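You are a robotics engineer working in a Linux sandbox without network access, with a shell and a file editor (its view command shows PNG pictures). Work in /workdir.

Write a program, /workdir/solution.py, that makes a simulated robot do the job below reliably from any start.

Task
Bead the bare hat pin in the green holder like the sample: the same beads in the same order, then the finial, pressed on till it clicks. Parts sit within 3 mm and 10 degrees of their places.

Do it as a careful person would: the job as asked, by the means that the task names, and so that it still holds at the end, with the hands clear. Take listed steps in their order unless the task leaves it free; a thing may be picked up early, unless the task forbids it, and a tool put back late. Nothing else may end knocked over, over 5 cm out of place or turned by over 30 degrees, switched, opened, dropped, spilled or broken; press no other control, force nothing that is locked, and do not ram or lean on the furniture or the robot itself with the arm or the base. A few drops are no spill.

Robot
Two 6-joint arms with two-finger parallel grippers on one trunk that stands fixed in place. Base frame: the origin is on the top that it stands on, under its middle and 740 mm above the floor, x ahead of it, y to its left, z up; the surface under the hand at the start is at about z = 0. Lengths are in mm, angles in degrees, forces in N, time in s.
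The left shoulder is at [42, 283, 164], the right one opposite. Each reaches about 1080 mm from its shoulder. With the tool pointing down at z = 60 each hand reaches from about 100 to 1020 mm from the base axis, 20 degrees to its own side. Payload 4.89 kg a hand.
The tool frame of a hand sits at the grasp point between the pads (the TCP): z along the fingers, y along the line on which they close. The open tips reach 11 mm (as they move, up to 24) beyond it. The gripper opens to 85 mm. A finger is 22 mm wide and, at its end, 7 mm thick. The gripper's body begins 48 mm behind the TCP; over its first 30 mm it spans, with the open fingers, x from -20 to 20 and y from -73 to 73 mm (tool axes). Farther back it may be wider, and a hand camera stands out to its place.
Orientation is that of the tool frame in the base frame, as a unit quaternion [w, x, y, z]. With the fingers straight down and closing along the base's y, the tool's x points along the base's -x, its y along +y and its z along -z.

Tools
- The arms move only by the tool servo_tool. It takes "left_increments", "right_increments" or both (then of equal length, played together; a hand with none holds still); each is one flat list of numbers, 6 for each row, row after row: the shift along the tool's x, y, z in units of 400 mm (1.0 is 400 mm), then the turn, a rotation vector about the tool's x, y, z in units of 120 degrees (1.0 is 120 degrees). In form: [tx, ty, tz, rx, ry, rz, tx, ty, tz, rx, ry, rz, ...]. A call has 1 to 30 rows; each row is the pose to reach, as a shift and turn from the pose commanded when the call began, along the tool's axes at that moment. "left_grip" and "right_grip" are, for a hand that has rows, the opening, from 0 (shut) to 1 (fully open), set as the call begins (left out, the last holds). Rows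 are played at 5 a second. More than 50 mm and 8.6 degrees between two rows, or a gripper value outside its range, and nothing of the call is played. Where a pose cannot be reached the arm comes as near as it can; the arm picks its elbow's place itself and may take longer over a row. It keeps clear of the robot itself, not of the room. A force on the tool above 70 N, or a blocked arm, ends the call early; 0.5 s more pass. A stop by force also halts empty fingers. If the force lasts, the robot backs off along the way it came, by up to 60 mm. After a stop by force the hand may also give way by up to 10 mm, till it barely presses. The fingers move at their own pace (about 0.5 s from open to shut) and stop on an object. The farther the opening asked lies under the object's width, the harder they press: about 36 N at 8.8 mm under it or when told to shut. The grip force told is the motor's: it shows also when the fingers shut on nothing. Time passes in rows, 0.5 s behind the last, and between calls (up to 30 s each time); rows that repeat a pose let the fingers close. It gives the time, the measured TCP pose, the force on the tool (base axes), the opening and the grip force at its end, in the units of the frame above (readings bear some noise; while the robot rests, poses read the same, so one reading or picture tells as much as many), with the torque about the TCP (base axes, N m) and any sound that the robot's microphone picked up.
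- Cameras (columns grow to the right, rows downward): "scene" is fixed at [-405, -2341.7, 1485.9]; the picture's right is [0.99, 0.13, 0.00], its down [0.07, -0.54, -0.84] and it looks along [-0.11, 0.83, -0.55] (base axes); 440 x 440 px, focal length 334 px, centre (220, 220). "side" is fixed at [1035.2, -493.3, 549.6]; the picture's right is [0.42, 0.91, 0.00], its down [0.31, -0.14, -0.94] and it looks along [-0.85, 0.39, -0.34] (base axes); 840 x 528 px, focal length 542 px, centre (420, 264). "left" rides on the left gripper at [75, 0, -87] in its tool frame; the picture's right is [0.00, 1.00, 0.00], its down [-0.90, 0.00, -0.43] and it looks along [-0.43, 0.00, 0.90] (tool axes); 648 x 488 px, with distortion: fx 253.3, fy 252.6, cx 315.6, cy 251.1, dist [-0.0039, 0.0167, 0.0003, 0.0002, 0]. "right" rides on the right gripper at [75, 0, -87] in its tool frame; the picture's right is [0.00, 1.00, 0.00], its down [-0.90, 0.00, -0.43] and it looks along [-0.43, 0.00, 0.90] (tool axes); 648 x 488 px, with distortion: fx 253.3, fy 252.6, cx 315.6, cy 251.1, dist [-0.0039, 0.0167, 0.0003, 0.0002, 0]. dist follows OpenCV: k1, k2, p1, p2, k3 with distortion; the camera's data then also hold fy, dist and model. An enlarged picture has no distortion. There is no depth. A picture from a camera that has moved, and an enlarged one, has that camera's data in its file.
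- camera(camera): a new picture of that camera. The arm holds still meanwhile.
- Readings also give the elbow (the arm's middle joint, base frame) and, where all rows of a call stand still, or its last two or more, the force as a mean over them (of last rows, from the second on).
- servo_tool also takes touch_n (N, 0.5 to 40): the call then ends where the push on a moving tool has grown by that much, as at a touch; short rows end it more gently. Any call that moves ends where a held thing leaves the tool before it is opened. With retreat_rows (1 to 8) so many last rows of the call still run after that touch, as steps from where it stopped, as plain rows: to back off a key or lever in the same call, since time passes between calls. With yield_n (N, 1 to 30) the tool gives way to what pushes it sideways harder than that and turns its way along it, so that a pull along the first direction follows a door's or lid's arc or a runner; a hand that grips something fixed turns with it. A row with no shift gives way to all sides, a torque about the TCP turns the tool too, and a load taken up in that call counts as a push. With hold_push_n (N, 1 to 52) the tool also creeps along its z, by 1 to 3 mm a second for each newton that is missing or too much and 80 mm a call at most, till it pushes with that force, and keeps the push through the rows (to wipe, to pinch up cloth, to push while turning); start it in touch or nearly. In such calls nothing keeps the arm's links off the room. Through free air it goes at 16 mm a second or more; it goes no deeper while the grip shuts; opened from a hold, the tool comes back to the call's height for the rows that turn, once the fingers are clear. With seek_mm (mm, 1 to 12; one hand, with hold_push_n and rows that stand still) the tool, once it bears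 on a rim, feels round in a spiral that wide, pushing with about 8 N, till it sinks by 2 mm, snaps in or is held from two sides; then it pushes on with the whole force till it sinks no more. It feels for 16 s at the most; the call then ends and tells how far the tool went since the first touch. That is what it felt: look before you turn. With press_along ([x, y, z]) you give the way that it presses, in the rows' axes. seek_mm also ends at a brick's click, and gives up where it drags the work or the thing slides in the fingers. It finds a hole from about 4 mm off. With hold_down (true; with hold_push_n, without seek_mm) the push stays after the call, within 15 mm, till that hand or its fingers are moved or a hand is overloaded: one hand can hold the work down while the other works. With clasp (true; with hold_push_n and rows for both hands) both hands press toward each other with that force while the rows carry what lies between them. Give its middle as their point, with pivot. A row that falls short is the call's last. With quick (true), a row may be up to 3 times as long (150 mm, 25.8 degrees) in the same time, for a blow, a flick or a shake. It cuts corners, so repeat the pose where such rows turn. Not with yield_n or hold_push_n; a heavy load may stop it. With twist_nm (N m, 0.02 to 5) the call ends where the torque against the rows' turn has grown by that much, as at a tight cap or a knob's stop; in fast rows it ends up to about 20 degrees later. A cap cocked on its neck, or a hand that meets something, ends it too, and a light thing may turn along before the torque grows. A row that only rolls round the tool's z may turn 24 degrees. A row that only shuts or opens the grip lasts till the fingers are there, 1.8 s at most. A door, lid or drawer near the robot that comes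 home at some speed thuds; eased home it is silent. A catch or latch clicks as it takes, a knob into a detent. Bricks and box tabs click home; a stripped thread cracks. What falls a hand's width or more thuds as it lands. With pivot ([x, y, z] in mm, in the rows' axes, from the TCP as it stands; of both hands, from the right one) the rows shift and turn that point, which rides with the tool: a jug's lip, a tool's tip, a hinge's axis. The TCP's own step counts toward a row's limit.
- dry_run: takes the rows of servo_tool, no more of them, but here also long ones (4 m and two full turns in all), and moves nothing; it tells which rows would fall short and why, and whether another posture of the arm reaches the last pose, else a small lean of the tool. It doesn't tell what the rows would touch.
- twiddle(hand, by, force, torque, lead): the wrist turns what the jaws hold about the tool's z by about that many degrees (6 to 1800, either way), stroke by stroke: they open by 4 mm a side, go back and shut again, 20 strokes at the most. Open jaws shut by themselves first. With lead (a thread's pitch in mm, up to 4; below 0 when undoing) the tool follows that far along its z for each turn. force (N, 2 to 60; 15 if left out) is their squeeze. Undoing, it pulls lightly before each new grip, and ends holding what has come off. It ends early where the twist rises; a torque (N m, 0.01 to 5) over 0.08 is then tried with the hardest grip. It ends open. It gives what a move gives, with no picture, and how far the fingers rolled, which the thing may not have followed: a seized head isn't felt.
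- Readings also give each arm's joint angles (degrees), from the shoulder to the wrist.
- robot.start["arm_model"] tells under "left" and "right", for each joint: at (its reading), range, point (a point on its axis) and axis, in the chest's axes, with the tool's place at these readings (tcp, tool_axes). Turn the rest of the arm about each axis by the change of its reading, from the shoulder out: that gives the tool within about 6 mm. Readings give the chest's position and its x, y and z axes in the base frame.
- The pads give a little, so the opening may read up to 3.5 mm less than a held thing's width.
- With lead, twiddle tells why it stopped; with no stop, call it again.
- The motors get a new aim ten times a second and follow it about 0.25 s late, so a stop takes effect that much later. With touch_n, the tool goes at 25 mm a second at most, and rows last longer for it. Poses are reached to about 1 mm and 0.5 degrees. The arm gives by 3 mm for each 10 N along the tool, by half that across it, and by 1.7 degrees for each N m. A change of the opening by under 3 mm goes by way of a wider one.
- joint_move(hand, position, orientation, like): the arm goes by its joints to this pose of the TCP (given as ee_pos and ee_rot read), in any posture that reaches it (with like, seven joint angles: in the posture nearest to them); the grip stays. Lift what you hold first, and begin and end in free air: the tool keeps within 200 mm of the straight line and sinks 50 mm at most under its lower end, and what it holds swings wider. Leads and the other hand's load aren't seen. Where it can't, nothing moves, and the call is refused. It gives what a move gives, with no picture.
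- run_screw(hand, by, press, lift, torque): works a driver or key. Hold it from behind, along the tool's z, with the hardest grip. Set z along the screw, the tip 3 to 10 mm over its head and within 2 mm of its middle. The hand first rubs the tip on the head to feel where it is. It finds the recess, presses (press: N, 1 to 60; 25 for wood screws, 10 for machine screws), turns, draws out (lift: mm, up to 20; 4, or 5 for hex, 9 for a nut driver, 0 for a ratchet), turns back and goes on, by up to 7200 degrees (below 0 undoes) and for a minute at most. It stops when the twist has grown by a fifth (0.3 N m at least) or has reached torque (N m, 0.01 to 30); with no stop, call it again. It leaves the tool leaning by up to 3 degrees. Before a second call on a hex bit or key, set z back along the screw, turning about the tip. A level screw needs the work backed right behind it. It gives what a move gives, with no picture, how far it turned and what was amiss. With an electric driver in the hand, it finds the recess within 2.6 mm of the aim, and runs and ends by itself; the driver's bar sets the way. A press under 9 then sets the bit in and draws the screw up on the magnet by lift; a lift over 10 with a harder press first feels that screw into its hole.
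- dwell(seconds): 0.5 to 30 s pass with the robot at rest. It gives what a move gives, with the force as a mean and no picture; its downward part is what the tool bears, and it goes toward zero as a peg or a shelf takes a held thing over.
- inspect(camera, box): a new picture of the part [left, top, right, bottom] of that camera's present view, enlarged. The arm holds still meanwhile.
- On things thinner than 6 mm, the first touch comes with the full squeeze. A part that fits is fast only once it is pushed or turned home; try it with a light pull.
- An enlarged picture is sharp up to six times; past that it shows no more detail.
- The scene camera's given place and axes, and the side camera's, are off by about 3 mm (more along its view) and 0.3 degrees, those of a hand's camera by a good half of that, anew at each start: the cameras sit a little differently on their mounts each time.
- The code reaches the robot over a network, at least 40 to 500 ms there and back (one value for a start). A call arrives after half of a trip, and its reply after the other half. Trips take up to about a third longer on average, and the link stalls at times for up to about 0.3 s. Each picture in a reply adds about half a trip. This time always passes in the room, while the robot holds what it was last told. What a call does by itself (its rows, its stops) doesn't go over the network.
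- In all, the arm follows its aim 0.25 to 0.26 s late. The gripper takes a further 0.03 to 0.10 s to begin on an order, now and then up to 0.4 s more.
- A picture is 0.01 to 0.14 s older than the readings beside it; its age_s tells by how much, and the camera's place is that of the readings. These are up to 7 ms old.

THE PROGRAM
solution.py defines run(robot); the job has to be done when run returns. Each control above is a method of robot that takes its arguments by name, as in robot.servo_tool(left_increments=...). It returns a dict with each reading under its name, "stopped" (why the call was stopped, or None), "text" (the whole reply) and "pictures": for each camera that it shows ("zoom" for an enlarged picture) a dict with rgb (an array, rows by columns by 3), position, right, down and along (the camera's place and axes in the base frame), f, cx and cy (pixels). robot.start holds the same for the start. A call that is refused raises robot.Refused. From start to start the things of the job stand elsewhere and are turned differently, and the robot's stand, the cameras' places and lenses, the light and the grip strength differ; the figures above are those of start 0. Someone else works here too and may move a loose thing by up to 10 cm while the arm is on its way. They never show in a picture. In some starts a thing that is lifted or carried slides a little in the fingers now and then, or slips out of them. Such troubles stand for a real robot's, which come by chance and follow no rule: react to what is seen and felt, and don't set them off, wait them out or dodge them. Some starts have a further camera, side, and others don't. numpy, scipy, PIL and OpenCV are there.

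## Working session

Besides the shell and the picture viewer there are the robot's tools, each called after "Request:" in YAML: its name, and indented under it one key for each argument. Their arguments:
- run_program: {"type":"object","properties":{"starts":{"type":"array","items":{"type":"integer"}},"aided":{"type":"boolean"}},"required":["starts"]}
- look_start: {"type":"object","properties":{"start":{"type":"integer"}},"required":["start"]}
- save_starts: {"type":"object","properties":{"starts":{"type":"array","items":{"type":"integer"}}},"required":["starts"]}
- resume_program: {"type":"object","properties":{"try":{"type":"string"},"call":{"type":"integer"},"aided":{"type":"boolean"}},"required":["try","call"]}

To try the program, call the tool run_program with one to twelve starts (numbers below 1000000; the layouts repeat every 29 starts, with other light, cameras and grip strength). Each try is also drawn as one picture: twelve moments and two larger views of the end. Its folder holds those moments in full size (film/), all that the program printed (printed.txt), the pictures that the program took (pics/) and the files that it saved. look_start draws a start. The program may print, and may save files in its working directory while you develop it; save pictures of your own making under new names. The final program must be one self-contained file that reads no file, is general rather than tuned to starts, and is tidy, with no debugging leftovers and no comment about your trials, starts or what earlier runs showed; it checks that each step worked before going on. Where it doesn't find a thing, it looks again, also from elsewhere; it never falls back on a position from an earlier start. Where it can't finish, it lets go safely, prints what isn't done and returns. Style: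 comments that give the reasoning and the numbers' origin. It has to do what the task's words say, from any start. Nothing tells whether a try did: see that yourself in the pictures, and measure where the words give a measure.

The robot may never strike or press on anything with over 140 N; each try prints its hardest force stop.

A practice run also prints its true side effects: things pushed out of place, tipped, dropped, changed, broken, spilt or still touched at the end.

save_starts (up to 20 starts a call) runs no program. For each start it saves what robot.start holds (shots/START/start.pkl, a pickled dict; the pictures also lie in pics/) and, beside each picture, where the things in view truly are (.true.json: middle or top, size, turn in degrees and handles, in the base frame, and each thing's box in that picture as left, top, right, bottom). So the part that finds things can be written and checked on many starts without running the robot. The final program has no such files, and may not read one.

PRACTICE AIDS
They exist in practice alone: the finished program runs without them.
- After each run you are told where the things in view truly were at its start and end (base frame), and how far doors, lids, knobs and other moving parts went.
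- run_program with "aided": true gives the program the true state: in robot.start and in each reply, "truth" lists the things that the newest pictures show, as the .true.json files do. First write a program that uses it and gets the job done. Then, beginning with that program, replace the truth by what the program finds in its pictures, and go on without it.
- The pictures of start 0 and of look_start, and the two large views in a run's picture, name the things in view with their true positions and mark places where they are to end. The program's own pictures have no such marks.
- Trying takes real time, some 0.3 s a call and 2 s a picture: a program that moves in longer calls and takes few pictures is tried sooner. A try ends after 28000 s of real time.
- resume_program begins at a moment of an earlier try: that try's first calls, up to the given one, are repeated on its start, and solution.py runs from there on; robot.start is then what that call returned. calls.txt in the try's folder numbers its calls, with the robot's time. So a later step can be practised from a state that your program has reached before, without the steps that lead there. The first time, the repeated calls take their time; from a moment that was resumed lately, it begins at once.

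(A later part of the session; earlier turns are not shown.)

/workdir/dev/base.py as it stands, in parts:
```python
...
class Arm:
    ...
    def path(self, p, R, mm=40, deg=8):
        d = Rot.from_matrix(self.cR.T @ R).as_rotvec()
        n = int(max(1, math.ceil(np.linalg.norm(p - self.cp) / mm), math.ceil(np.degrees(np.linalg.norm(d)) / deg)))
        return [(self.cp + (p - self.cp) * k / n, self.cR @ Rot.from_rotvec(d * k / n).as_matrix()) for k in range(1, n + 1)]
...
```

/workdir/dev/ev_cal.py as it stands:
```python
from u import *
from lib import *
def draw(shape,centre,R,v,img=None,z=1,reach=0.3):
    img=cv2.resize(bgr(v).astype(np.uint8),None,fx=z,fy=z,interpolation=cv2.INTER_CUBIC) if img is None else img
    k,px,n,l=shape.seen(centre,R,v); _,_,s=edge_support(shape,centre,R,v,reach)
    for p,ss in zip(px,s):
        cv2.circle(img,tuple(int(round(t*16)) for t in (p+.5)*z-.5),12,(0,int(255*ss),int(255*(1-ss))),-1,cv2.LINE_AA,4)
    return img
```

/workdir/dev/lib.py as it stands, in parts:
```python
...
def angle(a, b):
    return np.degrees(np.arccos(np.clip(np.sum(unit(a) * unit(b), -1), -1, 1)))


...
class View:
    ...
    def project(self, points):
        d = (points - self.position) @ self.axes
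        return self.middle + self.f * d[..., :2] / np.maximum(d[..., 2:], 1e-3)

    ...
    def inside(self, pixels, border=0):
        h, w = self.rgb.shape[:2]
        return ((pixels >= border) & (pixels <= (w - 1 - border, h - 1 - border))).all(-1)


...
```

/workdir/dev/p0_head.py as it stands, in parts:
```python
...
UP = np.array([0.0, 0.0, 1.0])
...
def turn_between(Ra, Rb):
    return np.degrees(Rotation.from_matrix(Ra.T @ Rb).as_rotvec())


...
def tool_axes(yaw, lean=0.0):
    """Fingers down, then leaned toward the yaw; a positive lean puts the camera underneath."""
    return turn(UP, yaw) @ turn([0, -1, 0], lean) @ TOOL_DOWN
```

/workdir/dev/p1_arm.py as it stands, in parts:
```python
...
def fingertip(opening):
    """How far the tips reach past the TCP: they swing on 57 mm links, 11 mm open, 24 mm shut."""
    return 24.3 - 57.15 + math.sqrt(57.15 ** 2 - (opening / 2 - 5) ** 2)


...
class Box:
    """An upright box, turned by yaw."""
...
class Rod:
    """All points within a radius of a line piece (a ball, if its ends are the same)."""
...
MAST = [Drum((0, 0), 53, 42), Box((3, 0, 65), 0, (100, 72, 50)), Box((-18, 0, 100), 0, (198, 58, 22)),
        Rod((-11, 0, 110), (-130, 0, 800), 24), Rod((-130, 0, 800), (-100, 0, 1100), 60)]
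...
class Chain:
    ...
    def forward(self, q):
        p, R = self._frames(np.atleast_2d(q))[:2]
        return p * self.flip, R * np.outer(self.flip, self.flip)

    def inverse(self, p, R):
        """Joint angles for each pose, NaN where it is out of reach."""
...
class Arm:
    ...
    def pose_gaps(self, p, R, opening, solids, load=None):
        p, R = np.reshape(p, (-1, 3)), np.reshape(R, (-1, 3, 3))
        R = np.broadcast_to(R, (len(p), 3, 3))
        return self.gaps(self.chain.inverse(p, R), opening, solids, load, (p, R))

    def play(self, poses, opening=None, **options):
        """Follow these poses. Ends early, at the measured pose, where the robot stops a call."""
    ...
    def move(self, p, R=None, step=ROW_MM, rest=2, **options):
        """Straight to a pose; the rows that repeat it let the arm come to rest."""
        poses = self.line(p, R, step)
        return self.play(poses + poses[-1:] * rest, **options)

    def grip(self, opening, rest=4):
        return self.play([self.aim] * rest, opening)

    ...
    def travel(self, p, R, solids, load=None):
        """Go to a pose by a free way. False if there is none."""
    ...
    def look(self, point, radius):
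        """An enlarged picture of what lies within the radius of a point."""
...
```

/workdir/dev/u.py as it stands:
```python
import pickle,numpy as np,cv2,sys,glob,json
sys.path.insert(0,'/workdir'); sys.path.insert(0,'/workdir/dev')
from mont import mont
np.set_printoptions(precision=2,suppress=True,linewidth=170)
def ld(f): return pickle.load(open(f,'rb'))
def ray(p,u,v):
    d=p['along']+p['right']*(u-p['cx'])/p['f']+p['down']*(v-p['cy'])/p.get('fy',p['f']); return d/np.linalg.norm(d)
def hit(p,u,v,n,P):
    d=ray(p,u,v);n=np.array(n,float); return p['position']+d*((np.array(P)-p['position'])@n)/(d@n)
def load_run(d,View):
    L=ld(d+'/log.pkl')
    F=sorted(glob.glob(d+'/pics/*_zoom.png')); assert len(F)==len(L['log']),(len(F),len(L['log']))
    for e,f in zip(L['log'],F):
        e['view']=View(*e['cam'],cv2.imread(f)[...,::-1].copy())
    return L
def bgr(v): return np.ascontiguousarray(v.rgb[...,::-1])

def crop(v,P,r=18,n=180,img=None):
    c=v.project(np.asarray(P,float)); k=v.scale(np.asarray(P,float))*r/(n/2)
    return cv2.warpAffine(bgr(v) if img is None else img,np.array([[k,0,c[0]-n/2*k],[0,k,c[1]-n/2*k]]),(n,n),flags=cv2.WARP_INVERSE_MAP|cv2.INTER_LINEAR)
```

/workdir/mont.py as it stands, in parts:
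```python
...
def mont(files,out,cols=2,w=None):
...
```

View /workdir/start0/pics/000_side.png

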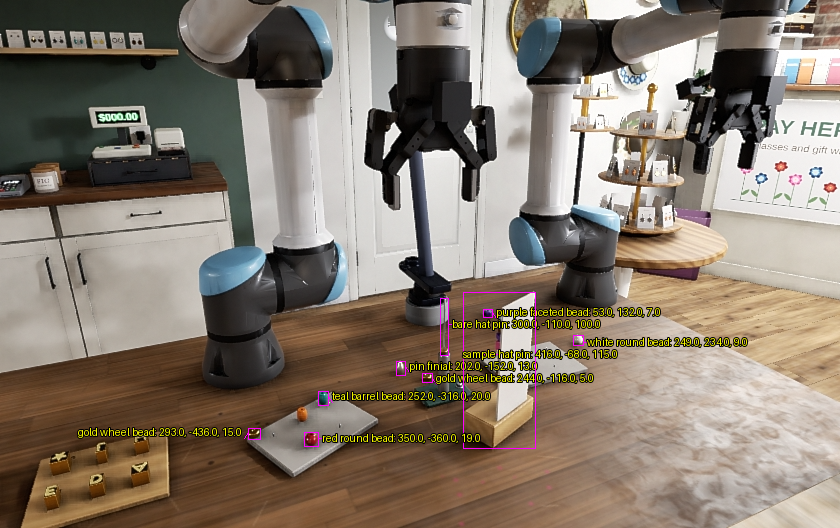

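```bash
cd /workdir && cat > dev/e4.py <<'E'
import pickle
def run(robot):
    T = {}
    def note(rep):
        for t in rep.get('truth', []):
            if 'size' in t: T[(t['name'], tuple(t['centre']))] = t
    note(robot.start)
    arm, left = Arm(robot, 'right'), Arm(robot, 'left')
    log = []
    def snap(tag, P, r):
        v = arm.look(np.asarray(P, float), r); log.append(dict(tag=tag, side=arm.side, cam=(v.position, v.axes, v.f, *v.middle), P=P, p=arm.p, R=arm.R, w=arm.width))
    def show(tag, rep): print(tag, '|', rep['stopped'], '|', arm.p, arm.width, arm.force, rep['right_finger_force'], [l for l in rep['text'].split('\n') if not l.startswith(('left', 'right', 'chest', 'time'))][:4])
    def settle(p, R):
        arm.move(p, R, rest=4)
        for k in range(3):
            e = p - arm.p
            if np.linalg.norm(e) < 0.15: break
            arm.move(arm.aim[0] + e, R, rest=3)
        print('  settled', k, arm.p - p, arm.aim[0] - p)
    pin = np.array([300., -110, 187])
    solids = MAST + [Rod(pin * [1, 1, 0], pin, 10), Box((416, -68, 115), -69, (110, 60, 230)), Box((300, 0, 15), 0, (900, 1600, 30))]
    p, R = left.chain.forward([-100, -5, 50, 45, 90, 0]); left.travel(p[0], R[0], solids + arm.solids())
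    solids += left.solids()
    top = 89
    for name, c, h, d, yaw in (('wheel', (293, -436, 15), 10, 18, 0.), ('teal', (252, -316, 20), 20, 17, 0.), ('finial', (202, -152, 13), 26, 17, 0.)):
        c = np.array(c, float); R = tool_axes(yaw)
        depth = fingertip(d) - min(h / 2 - 1.2, 7)
        if name == 'finial': depth = fingertip(d) - 11
        g = c + depth * UP
        arm.grip(d + 14, 1)
        print(arm.travel(g + 45 * UP, R, solids))
        settle(g + 45 * UP, R)
        snap(name + ' pre', c, 20)
        settle(g + 3 * UP, R)
        show('down', arm.move(arm.aim[0] - 3 * UP, R, touch_n=5))
        snap(name + ' at', c, 20)
        show('grip', arm.grip(d - 9, 5))
        snap(name + ' grip', c, 20)
        show('lift', arm.move(g + 60 * UP, R))
        snap(name + ' lift', c + 60 * UP, 20)
        over = pin + (depth + h / 2) * UP
        R = tool_axes(0.)
        print(arm.travel(over + 30 * UP, R, solids, np.array([0, 0, depth, 14])))
        settle(over + 20 * UP, R)
        snap(name + ' over', pin + 12 * UP, 26)
        settle(over + 3 * UP, R)
        snap(name + ' near', pin + 5 * UP, 20)
        rep = arm.move(arm.aim[0] - 11 * UP, R, step=1.5, touch_n=3); show('thread', rep)
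        if rep['stopped'] and name != 'finial':
            show('seek', arm.play([arm.aim] * 3, hold_push_n=5, seek_mm=4))
            arm.aim = (arm.p, R)
        if name != 'finial':
            snap(name + ' on', pin - 5 * UP, 20)
            show('lower', arm.move(arm.aim[0] - 45 * UP, R, step=5, touch_n=5))
            show('open', arm.grip(d + 12))
            snap(name + ' off', pin - 70 * UP, 40)
        else:
            for k in range(4):
                rep = arm.move(arm.aim[0] - 6 * UP, R, step=1, touch_n=12); show('press', rep); print(rep['text'] if k == 1 else '', list(rep) if k == 0 else '')
                if np.linalg.norm(arm.force) > 35: break
            snap(name + ' on', pin, 20)
            show('open', arm.grip(d + 14))
        show('up', arm.move(over + 35 * UP, R))
        snap(name + ' up', pin - 45 * UP, 70)
    pickle.dump(dict(log=log, truth=[]), open('log.pkl', 'wb'))
E
cat dev/p0_head.py dev/p1_arm.py dev/e4.py > solution.py
```

```text
(no output)
```

Request:
run_program:
  starts: [0]
  aided: true

```text
start 0: the program crashed; ended at 32 s after 20 calls; force stops 0; side effects: none; picture: runs/009_start0/film.png
truly, at the start (base frame, mm): gold wheel bead middle [244.0, -116.0, 5.0], turned 151.0 degrees; teal barrel bead middle [252.0, -316.0, 20.0], turned -137.0 degrees; white round bead middle [249.0, 234.0, 9.0], turned -53.0 degrees; purple faceted bead middle [53.0, 132.0, 7.0], turned -167.0 degrees; gold wheel bead middle [293.0, -436.0, 15.0], turned 110.0 degrees; pin finial middle [202.0, -152.0, 13.0], turned 103.0 degrees; bare hat pin middle [300.0, -110.0, 100.0], turned -90.0 degrees; sample hat pin middle [416.0, -68.0, 115.0], turned -69.0 degrees; red round bead middle [350.0, -360.0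, 19.0], turned -66.0 degrees
truly, at the end (base frame, mm): gold wheel bead middle [244.0, -116.0, 5.0], turned 151.0 degrees; teal barrel bead middle [252.0, -316.0, 20.0], turned -137.0 degrees; white round bead middle [249.0, 234.0, 9.0], turned -53.0 degrees; purple faceted bead middle [53.0, 132.0, 7.0], turned -167.0 degrees; gold wheel bead middle [293.0, -436.0, 15.0], turned 110.0 degrees; pin finial middle [202.0, -152.0, 13.0], turned 103.0 degrees; orange barrel bead middle [284.0, -359.0, 20.0], turned -66.0 degrees; red round bead middle [350.0, -360.0, 19.0], turned -66.0 degrees; bead board middle [311.0, -347.0, 8.0], turned -66.0 degrees; letter a type middle [326.0, -593.0, 20.0], turned -90.0 degrees; letter h type middle [254.0, -593.0, 20.0], turned -90.0 degrees; letter d type middle [326.0, -645.0, 20.0], turned -90.0 degrees; letter l type middle [254.0, -645.0, 20.0], turned -90.0 degrees; type board middle [290.0, -645.0, 4.0], turned -90.0 degrees; letter e type middle [326.0, -697.0, 20.0], turned -90.0 degrees; star type middle [254.0, -697.0, 20.0], turned -90.0 degrees
True
  settled 2 [ 0.2        -0.4         0.34015436] [-1.3        -0.9        -0.02046308]
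  settled 2 [0.5        0.6        6.64015436] [ -1.5         -1.7        -20.82046308]
down | None | [ 293.5 -435.5   45. ] 31.8 [-0.1  0.2  0.2] 0.0 []
grip | None | [ 293.5 -435.5   45. ] 9.8 [ 0.3  0.2 -0.1] 0.1 []
lift | None | [ 292.7 -432.9  125.5] 9.8 [-0.5 -0.4  0.1] 0.0 []
Traceback (most recent call last):
  File "solution.py", line 474, in run
    print(arm.travel(over + 30 * UP, R, solids, np.array([0, 0, depth, 14])))
          ~~~~~~~~~~^^^^^^^^^^^^^^^^^^^^^^^^^^^^^^^^^^^^^^^^^^^^^^^^^^^^^^^^
  File "solution.py", line 403, in travel
    reply = self.play([self.aim] + poses + [(p, R)] * 4)
  File "solution.py", line 318, in play
    reply = self.read(self.robot.servo_tool(**options))
                      ~~~~~~~~~~~~~~~~~~~~~^^^^^^^^^^^
Refused: row 2 steps farther than a row can; nothing moved
```

```bash
cd /workdir && cat > dev/e5.py <<'E'
def run(robot):
    arm, left = Arm(robot, 'right'), Arm(robot, 'left')
    def dry(poses):
        p0, R0 = arm.aim
        rows = [np.r_[R0.T @ (p - p0) / 400, turn_between(R0, R) / 120] for p, R in poses]
        return robot.dry_run(right_increments=np.concatenate(rows).tolist())
    for xy, yaw, lean in (((293, -436), 0, 0), ((293, -436), 90, 0), ((293, -436), -90, 0), ((293, -436), 170, 0), ((293, -436), 0, -30), ((400, -300), 0, 0), ((250, -316), 0, 0), ((122, -282), 90, 0)):
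        R = tool_axes(float(yaw), float(lean))
        poses = [(np.array([*xy, z], float), R) for z in (300, 150, 100, 60, 40, 25, 10)]
        rep = dry(poses)
        print(xy, yaw, lean, arm.pose_gaps([p for p, R in poses], R, 32, []).round(0), arm.chain.inverse(*poses[-2]).round(0))
        print(rep['text'][:700]); 
    print({k: v for k, v in rep.items() if k != 'text'})
    print(robot.start['arm_model']['right'])
E
cat dev/p0_head.py dev/p1_arm.py dev/e5.py > solution.py; cat runs/009_start0/calls.txt | cut -c1-200
```

```text
1 4.9 s servo_tool
2 7.6 s servo_tool
3 9.0 s servo_tool
4 13.3 s servo_tool
5 15.1 s servo_tool
6 16.8 s servo_tool
7 18.4 s servo_tool
8 20.1 s servo_tool
9 20.5 s inspect
10 21.9 s servo_tool
11 22.9 s servo_tool
12 23.9 s servo_tool
13 25.1 s servo_tool
14 26.3 s servo_tool
15 26.7 s inspect
16 29.0 s servo_tool
17 29.3 s inspect
18 31.3 s servo_tool
19 31.7 s inspect
```

Request:
run_program:
  starts: [0]
  aided: true

```text
start 0: the program ran to its end; ended at 3 s after 8 calls; force stops 0; side effects: none; picture: runs/010_start0/film.png
truly, at the start (base frame, mm): gold wheel bead middle [244.0, -116.0, 5.0], turned 151.0 degrees; teal barrel bead middle [252.0, -316.0, 20.0], turned -137.0 degrees; white round bead middle [249.0, 234.0, 9.0], turned -53.0 degrees; purple faceted bead middle [53.0, 132.0, 7.0], turned -167.0 degrees; gold wheel bead middle [293.0, -436.0, 15.0], turned 110.0 degrees; pin finial middle [202.0, -152.0, 13.0], turned 103.0 degrees; bare hat pin middle [300.0, -110.0, 100.0], turned -90.0 degrees; sample hat pin middle [416.0, -68.0, 115.0], turned -69.0 degrees; red round bead middle [350.0, -360.0, 19.0], turned -66.0 degrees
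truly, at the end (base frame, mm): gold wheel bead middle [244.0, -116.0, 5.0], turned 151.0 degrees; teal barrel bead middle [252.0, -316.0, 20.0], turned -137.0 degrees; white round bead middle [249.0, 234.0, 9.0], turned -53.0 degrees; purple faceted bead middle [53.0, 132.0, 7.0], turned -167.0 degrees; gold wheel bead middle [293.0, -436.0, 15.0], turned 110.0 degrees; pin finial middle [202.0, -152.0, 13.0], turned 103.0 degrees; bare hat pin middle [300.0, -110.0, 100.0], turned -90.0 degrees; sample hat pin middle [416.0, -68.0, 115.0], turned -69.0 degrees; red round bead middle [350.0, -360.0, 19.0], turned -66.0 degrees
rt: row 2, 3, 4, 5, 6, 7 (row 2: the arm would meet the robot's body; short by 106.0 mm and 0.0 degrees; no clear posture reaches the last pose from here; it does with the tool turned by [-15.0, 0.0, 0.0] degrees about the base axes)
{'stopped': None, 'right hand would fall short': "row 2, 3, 4, 5, 6, 7 (row 2: the arm would meet the robot's body; short by 106.0 mm and 0.0 degrees; no clear posture reaches the last pose from here; it does with the tool turned by [-15.0, 0.0, 0.0] degrees about the base axes)", 'truth': [{'name': 'gold wheel bead', 'centre': [244.0, -116.0, 5.0], 'size': [18.0, 18.0, 10.0], 'yaw': 151.0, 'tilt': 0, 'foot_top_z': [0.0, 10.0]}, {'name': 'teal barrel bead', 'centre': [252.0, -316.0, 20.0], 'size': [17.0, 17.0, 20.0], 'yaw': -137.0, 'tilt': 0, 'foot_top_z': [10.0, 30.0]}, {'name': 'white round bead', 'centre': [249.0, 234.0, 9.0], 'size': [20.0, 20.0, 18.0], 'yaw': -53.0, 'tilt': 0, 'foot_top_z': [0.0, 18.0]}, {'name': 'purple faceted bead', 'centre': [53.0, 132.0, 7.0], 'size': [22.0, 19.0, 14.0], 'yaw': -167.0, 'tilt': 0, 'foot_top_z': [0.0, 14.0]}, {'name': 'gold wheel bead', 'centre': [293.0, -436.0, 15.0], 'size':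 [18.0, 18.0, 10.0], 'yaw': 110.0, 'tilt': 0, 'foot_top_z': [10.0, 20.0]}, {'name': 'pin finial', 'centre': [202.0, -152.0, 13.0], 'size': [17.0, 17.0, 26.0], 'yaw': 103.0, 'tilt': 0, 'foot_top_z': [0.0, 26.0]}, {'name': 'bare hat pin', 'centre': [300.0, -110.0, 100.0], 'size': [14.0, 14.0, 175.0], 'yaw': -90.0, 'tilt': 0, 'foot_top_z': [12.0, 187.0]}, {'name': 'sample hat pin', 'centre': [416.0, -68.0, 115.0], 'size': [110.0, 60.0, 230.0], 'yaw': -69.0, 'tilt': 0, 'foot_top_z': [0.0, 230.0]}, {'name': 'red round bead', 'centre': [350.0, -360.0, 19.0], 'size': [20.0, 20.0, 18.0], 'yaw': -66.0, 'tilt': 0, 'foot_top_z': [10.0, 28.0]}], 'pictures': {}}
{'at': [6.2, -2.65, 0.0, 82.3, 79.66, 90.0, 6.2], 'range': [[-170.0, 170.0], [-95.0, 112.0], [0.0, 0.0], [2.0, 164.0], [-66.0, 273.0], [-170.0, 170.0], [-175.0, 175.0]], 'point': [[60.0, -420.0, 0.0], [45.1, -282.8, 0.0], [45.1, -282.8, 0.0], [39.7, -415.2, 424.6], [423.1, -373.5, 495.0], [409.3, -247.3, 495.0], [508.8, -236.5, 395.0]], 'axis': [[0.0, 0.0, 1.0], [-0.108, 0.9942, 0.0], [0.0, 0.0, 0.0], [-0.108, 0.9942, 0.0], [0.108, -0.9942, 0.0], [-0.9942, -0.108, -0.0001], [0.0001, 0.0001, -1.0]], 'slides': [False, False, False, False, False, False, False], 'tcp': [508.8, -236.4, 253.0], 'tool_axes': [[-1.0, 0.0, -0.0001], [0.0, 1.0, 0.0001], [0.0001, 0.0001, -1.0]]}
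```

View /workdir/runs/009_start0/film.png

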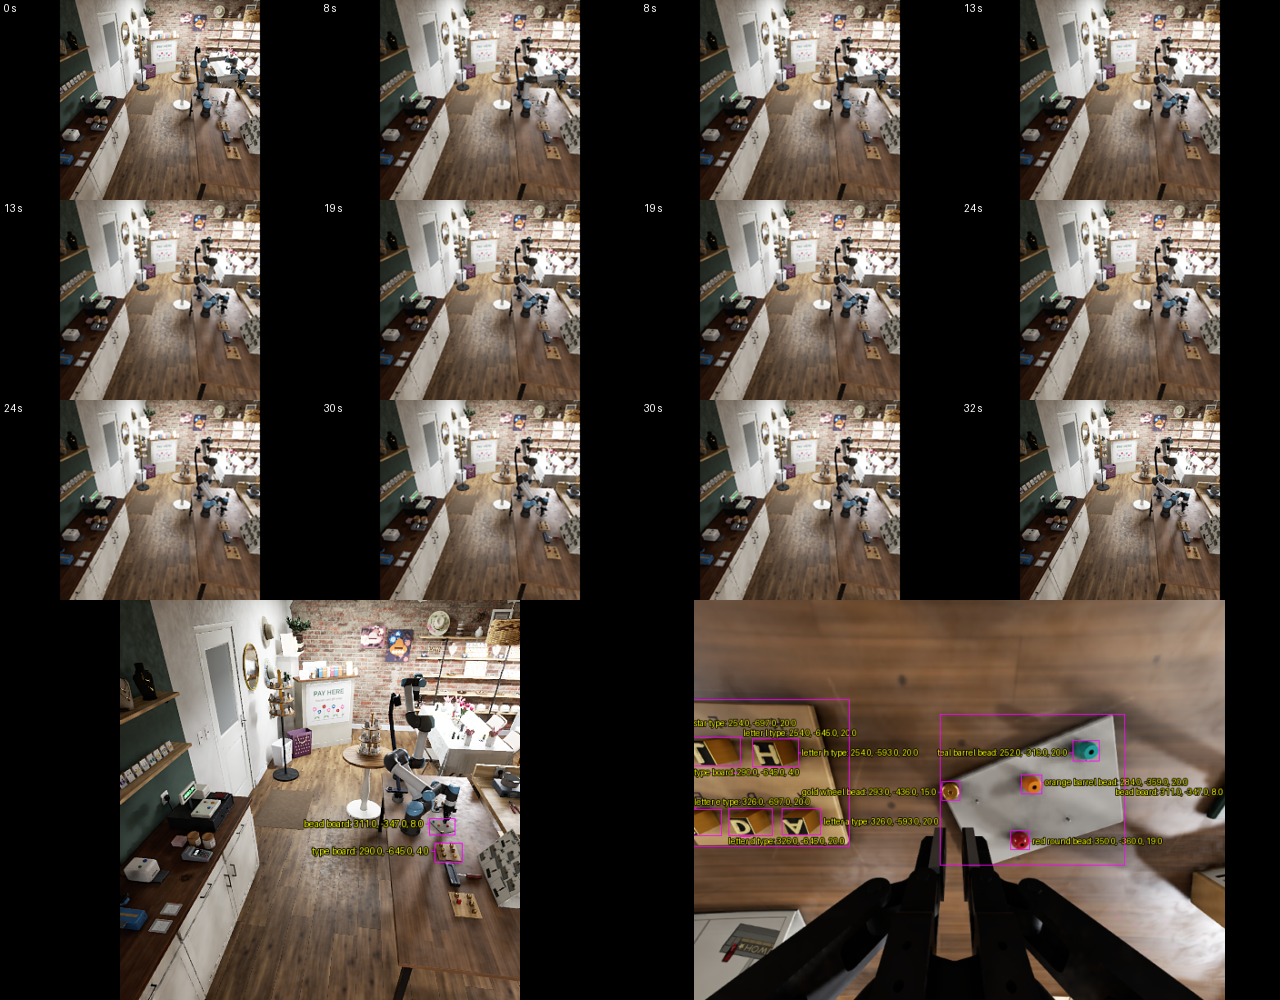

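```bash
cd /workdir && cut -c1-420 runs/010_start0/printed.txt | head -24
```

```text
(293, -436) 0 0 [ 40.  40.  40.  32. -99. -99. -99.] [[nan nan nan nan nan nan]]
right hand would fall short: row 5, 6, 7 (row 5: the arm would meet the robot's body; short by 6.0 mm and 0.0 degrees; no clear posture reaches the last pose from here; it does with the tool turned by [-11.0, 11.0, 0.0] degrees about the base axes)
(293, -436) 90 0 [ 40.  40.  40.  32. -99. -99. -99.] [[nan nan nan nan nan nan]]
right hand would fall short: row 6, 7 (row 6: the arm would meet the robot's body; short by 17.0 mm and 0.0 degrees; no clear posture reaches the last pose from here; it does with the tool turned by [-11.0, -11.0, 0.0] degrees about the base axes)
(293, -436) -90 0 [ 40.  40.  40.  32. -99. -99. -99.] [[nan nan nan nan nan nan]]
right hand would fall short: row 6, 7 (row 6: the arm would meet the robot's body; short by 17.0 mm and 0.0 degrees; no clear posture reaches the last pose from here; it does with the tool turned by [0.0, 15.0, 0.0] degrees about the base axes)
(293, -436) 170 0 [ 40.  40.  40.  32. -99. -99. -99.] [[nan nan nan nan nan nan]]
right hand would fall short: row 1, 2, 3, 4, 5, 6, 7 (row 1: joint 6 at its end (1 is at the shoulder); short by 43.0 mm and 22.0 degrees; no clear posture reaches the last pose from here; it does with the tool turned by [9.0, -12.0, 0.0] degrees about the base axes)
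(293, -436) 0 -30 [ 40.  40.  40.  34.  14.  -1. -16.] [[-25.  -0. 142. 114. 102. -22.]]
every row is in reach
(400, -300) 0 0 [ 40.  40.  40.  37.  17.   2. -13.] [[ -2.   1. 144. 145.  90.  -2.]]
every row is in reach
(250, -316) 0 0 [ 40.  32.   4. -99. -99. -99. -99.] [[nan nan nan nan nan nan]]
right hand would fall short: row 3, 4, 5, 6, 7 (row 3: the arm would meet the robot's body; short by 11.0 mm and 0.0 degrees; another posture of the arm reaches the last pose)
(122, -282) 90 0 [ 40. -43. -55. -99. -99. -99. -99.] [[nan nan nan nan nan nan]]
right hand would fall short: row 2, 3, 4, 5, 6, 7 (row 2: the arm would meet the robot's body; short by 106.0 mm and 0.0 degrees; no clear posture reaches the last pose from here; it does with the tool turned by [-15.0, 0.0, 0.0] degrees about the base axes)
{'stopped': None, 'right hand would fall short': "row 2, 3, 4, 5, 6, 7 (row 2: the arm would meet the robot's body; short by 106.0 mm and 0.0 degrees; no clear posture reaches the last pose from here; it does with the tool turned by [-15.0, 0.0, 0.0] degrees about the base axes)", 'truth': [{'name': 'gold wheel bead', 'centre': [244.0, -116.0, 5.0], 'size': [18.0, 18.0, 10.0], 'yaw': 151.0, 'tilt': 0, 'foot_top_z': [
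{'at': [6.2, -2.65, 0.0, 82.3, 79.66, 90.0, 6.2], 'range': [[-170.0, 170.0], [-95.0, 112.0], [0.0, 0.0], [2.0, 164.0], [-66.0, 273.0], [-170.0, 170.0], [-175.0, 175.0]], 'point': [[60.0, -420.0, 0.0], [45.1, -282.8, 0.0], [45.1, -282.8, 0.0], [39.7, -415.2, 424.6], [423.1, -373.5, 495.0], [409.3, -247.3, 495.0], [508.8, -236.5, 395.0]], 'axis': [[0.0, 0.0, 1.0], [-0.108, 0.9942, 0.0], [0.0, 0.0, 0.0], [-0.108, 0.9942
```

```bash
cd /workdir && cat > /tmp/a.py <<'E'
import sys; sys.path.insert(0,'/workdir/dev')
from ev_cal import *
rows=[]
for d in sorted(glob.glob('runs/008_start*')):
    L=load_run(d,View); V=[e['view'] for e in L['log'] if e['tag']=='survey']
    row=[]
    for nm in ('finial','white'):
        t=[t for t in L['truth'] if nm in t['name']][0]; P=np.array(t['centre'])
        ims=[]
        for v in V:
            if v.inside(v.project(P),5):
                im=crop(v,P,26,110); cv2.putText(im,f"{angle(v.position-P,UP):.0f}",(2,12),0,.4,(0,255,0)); ims.append(im)
        row+=(ims+[np.zeros((110,110,3),'u1')]*6)[:6]
    rows+=row
mont(rows,'/tmp/m.png',12)
L=load_run('runs/008_start18',View)
mont([bgr(e['view']) for e in L['log'] if e['tag']=='survey'],'/tmp/m2.png',4,440)
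E
python3 /tmp/a.py
```

```text
(no output)
```

View /tmp/m.png

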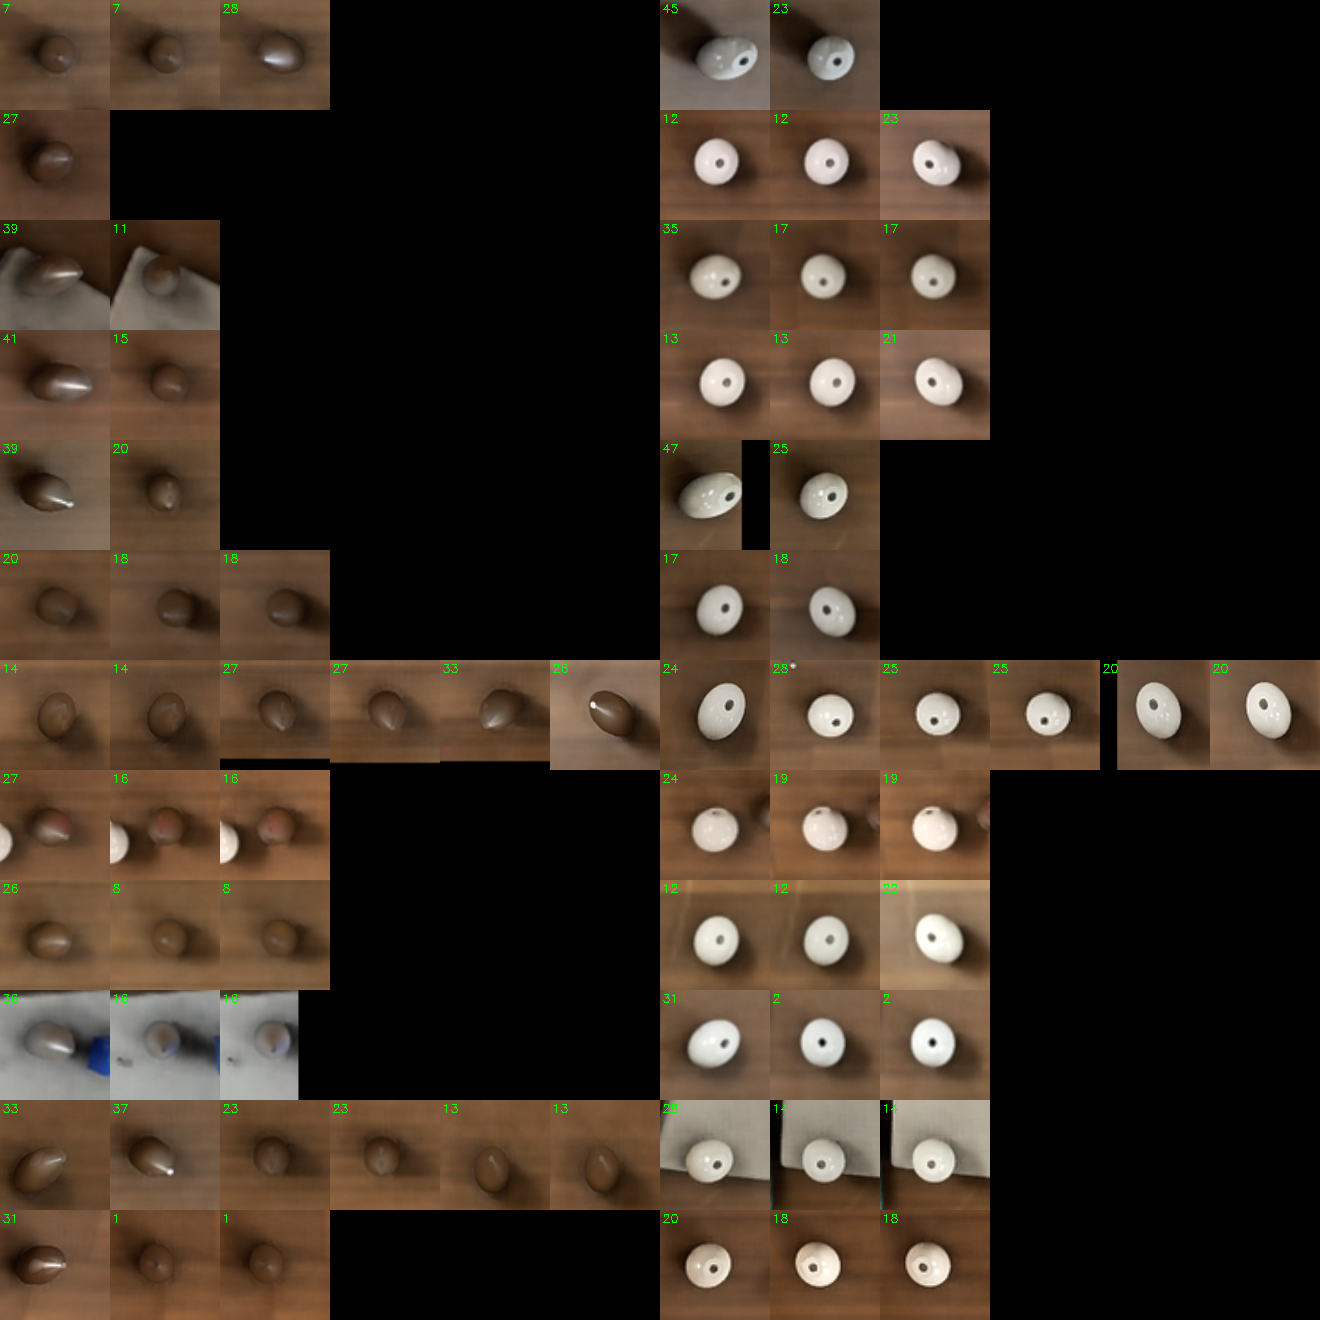

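View /tmp/m2.png

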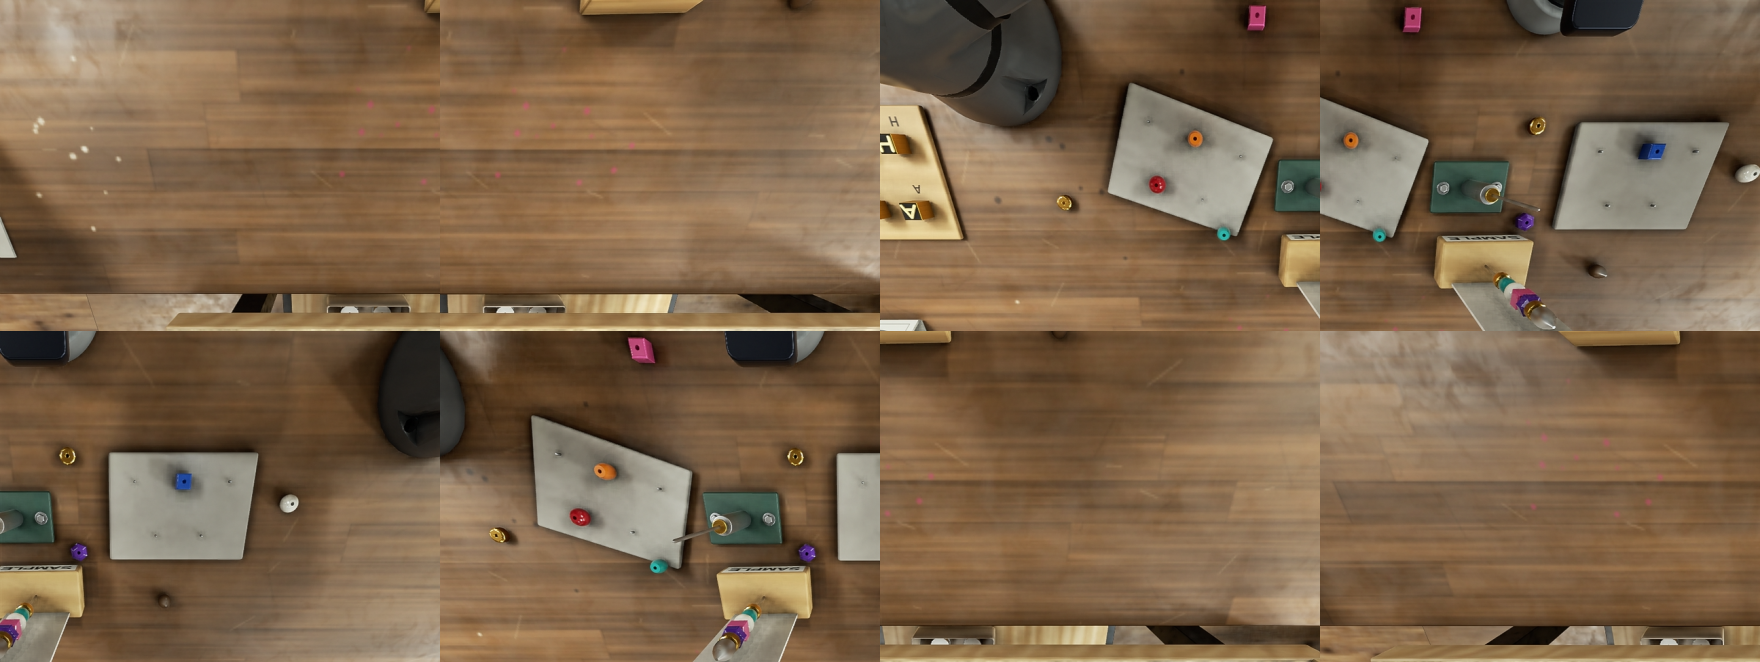

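```bash
cd /workdir && cat > /tmp/a.py <<'E'
import sys; sys.path.insert(0,'/workdir/dev')
from ev_cal import *
ims=[]
for s in (0,7,18,24):
    L=load_run(f'runs/008_start{s}',View)
    c=np.array([t for t in L['truth'] if t['name'].startswith('bare')][0]['centre'])*[1,1,0.]
    V=[e['view'] for e in L['log'] if e['tag']=='tip']; W=[e['view'] for e in L['log'] if e['tag']=='pin']
    ims+=[crop(v,c+184*UP,9,300) for v in V[:2]]+[crop(W[1],c+82*UP,22,300),crop(W[0],c+40*UP,75,300)]
    v=[e['view'] for e in L['log'] if e['tag']=='sample'][0]; S=np.array([t for t in L['truth'] if t['name'].startswith('sample')][0]['centre'])
    ims.append(crop(v,S+30*UP,70,300))
mont(ims,'/tmp/m.png',5)
import collections
C=collections.defaultdict(list)
for d in sorted(glob.glob('runs/00[78]_start*')):
    L=load_run(d,View); V=[e['view'] for e in L['log'] if e['tag']=='survey']
    for t in L['truth']:
        if ('bead' in t['name'] and 'board' not in t['name']) or 'finial' in t['name']:
            P=np.array(t['centre']); col=[]
            for v in V:
                if v.inside(v.project(P),15):
                    im=crop(v,P,6.5,12).reshape(-1,3)[:,::-1].astype('f4'); col.append(np.median(im,0))
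            if col:
                c=np.median(col,0); C[t['name']].append(cv2.cvtColor(c[None,None].astype('f4')/255,cv2.COLOR_RGB2HSV)[0,0])
for k,v in C.items():
    v=np.array(v); v[:,0]=(v[:,0]+60)%360-60; print(k,len(v),'H',np.percentile(v[:,0],[0,10,50,90,100]).round(0),'S',np.percentile(v[:,1],[0,10,50,90,100]),'V',np.percentile(v[:,2],[0,10,50,90,100]))
E
python3 /tmp/a.py
```

```text
gold wheel bead 30 H [30. 32. 34. 38. 86.] S [0.07 0.73 0.82 0.89 0.9 ] V [0.28 0.33 0.41 0.56 0.67]
teal barrel bead 15 H [171. 172. 174. 180. 182.] S [0.44 0.66 0.72 0.75 0.77] V [0.41 0.44 0.54 0.61 0.71]
white round bead 15 H [-30.  17.  40.  52.  82.] S [0.01 0.04 0.07 0.12 0.13] V [0.5  0.72 0.86 0.91 0.92]
pink cube bead 15 H [-39. -38. -30. -22. -19.] S [0.46 0.48 0.58 0.63 0.66] V [0.62 0.69 0.83 0.89 0.9 ]
purple faceted bead 14 H [265. 265. 269. 274. 274.] S [0.64 0.66 0.69 0.71 0.79] V [0.26 0.34 0.55 0.66 0.71]
pin finial 15 H [-3. 10. 25. 29. 31.] S [0.07 0.11 0.47 0.57 0.59] V [0.29 0.3  0.35 0.44 0.5 ]
blue cube bead 15 H [220. 220. 221. 222. 222.] S [0.71 0.71 0.79 0.81 0.85] V [0.45 0.47 0.56 0.62 0.79]
red round bead 15 H [-5. -5. -3. -1. -1.] S [0.78 0.79 0.82 0.84 0.88] V [0.43 0.49 0.59 0.64 0.7 ]
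orange barrel bead 15 H [24. 26. 29. 33. 36.] S [0.76 0.77 0.82 0.85 0.89] V [0.65 0.68 0.74 0.78 0.82]
```

View /tmp/m.png

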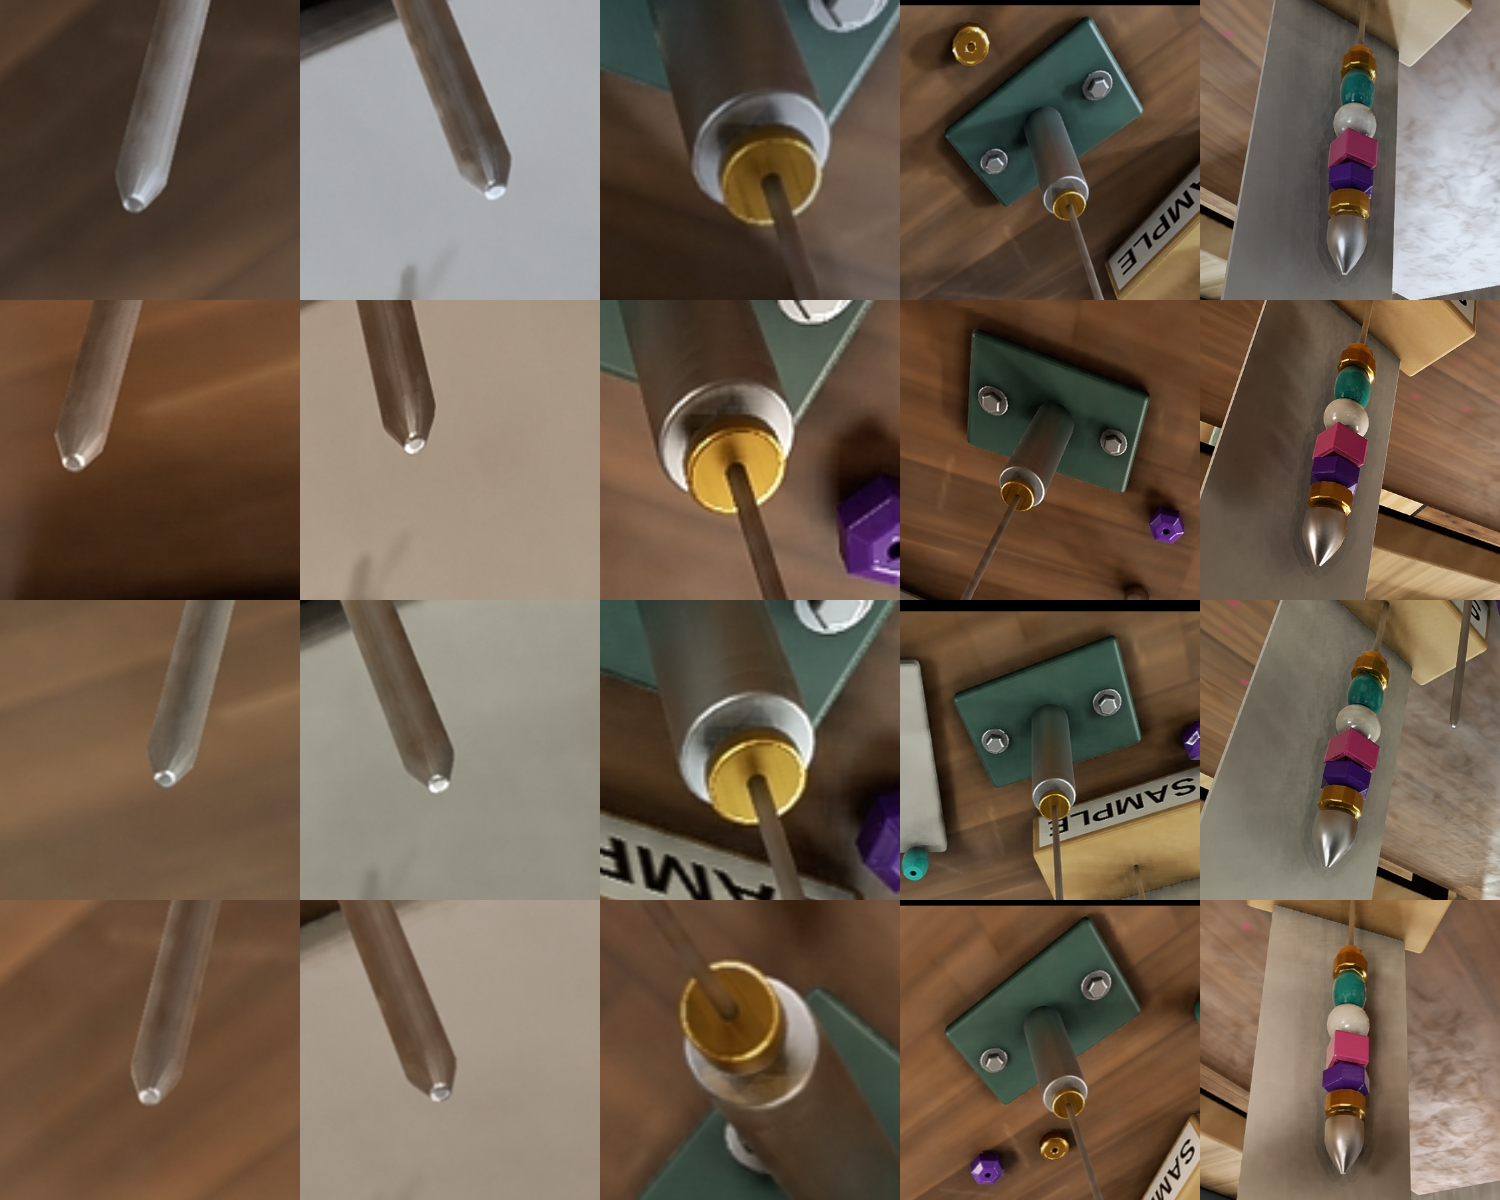

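```bash
cd /workdir && cat > /tmp/a.py <<'E'
import sys; sys.path.insert(0,'/workdir/dev')
from ev_cal import *
ims=[]
for s in (7,22,10,8):
    L=load_run(glob.glob(f'runs/00[78]_start{s}')[0],View)
    for nm in ('gold','teal','white','pink','purple','finial'):
        E=[e for e in L['log'] if nm in e['tag']]
        tl=[t for t in L['truth'] if nm in t['name']]; t=max(tl,key=lambda t:t['tilt'])
        E=[e for e in E if np.allclose(e['P'],t['centre'])]
        ims.append(crop(E[-1]['view'],t['centre'],17,250) if E else np.zeros((250,250,3),'u1'))
mont(ims,'/tmp/m.png',6)
E
python3 /tmp/a.py
```

```text
(no output)
```

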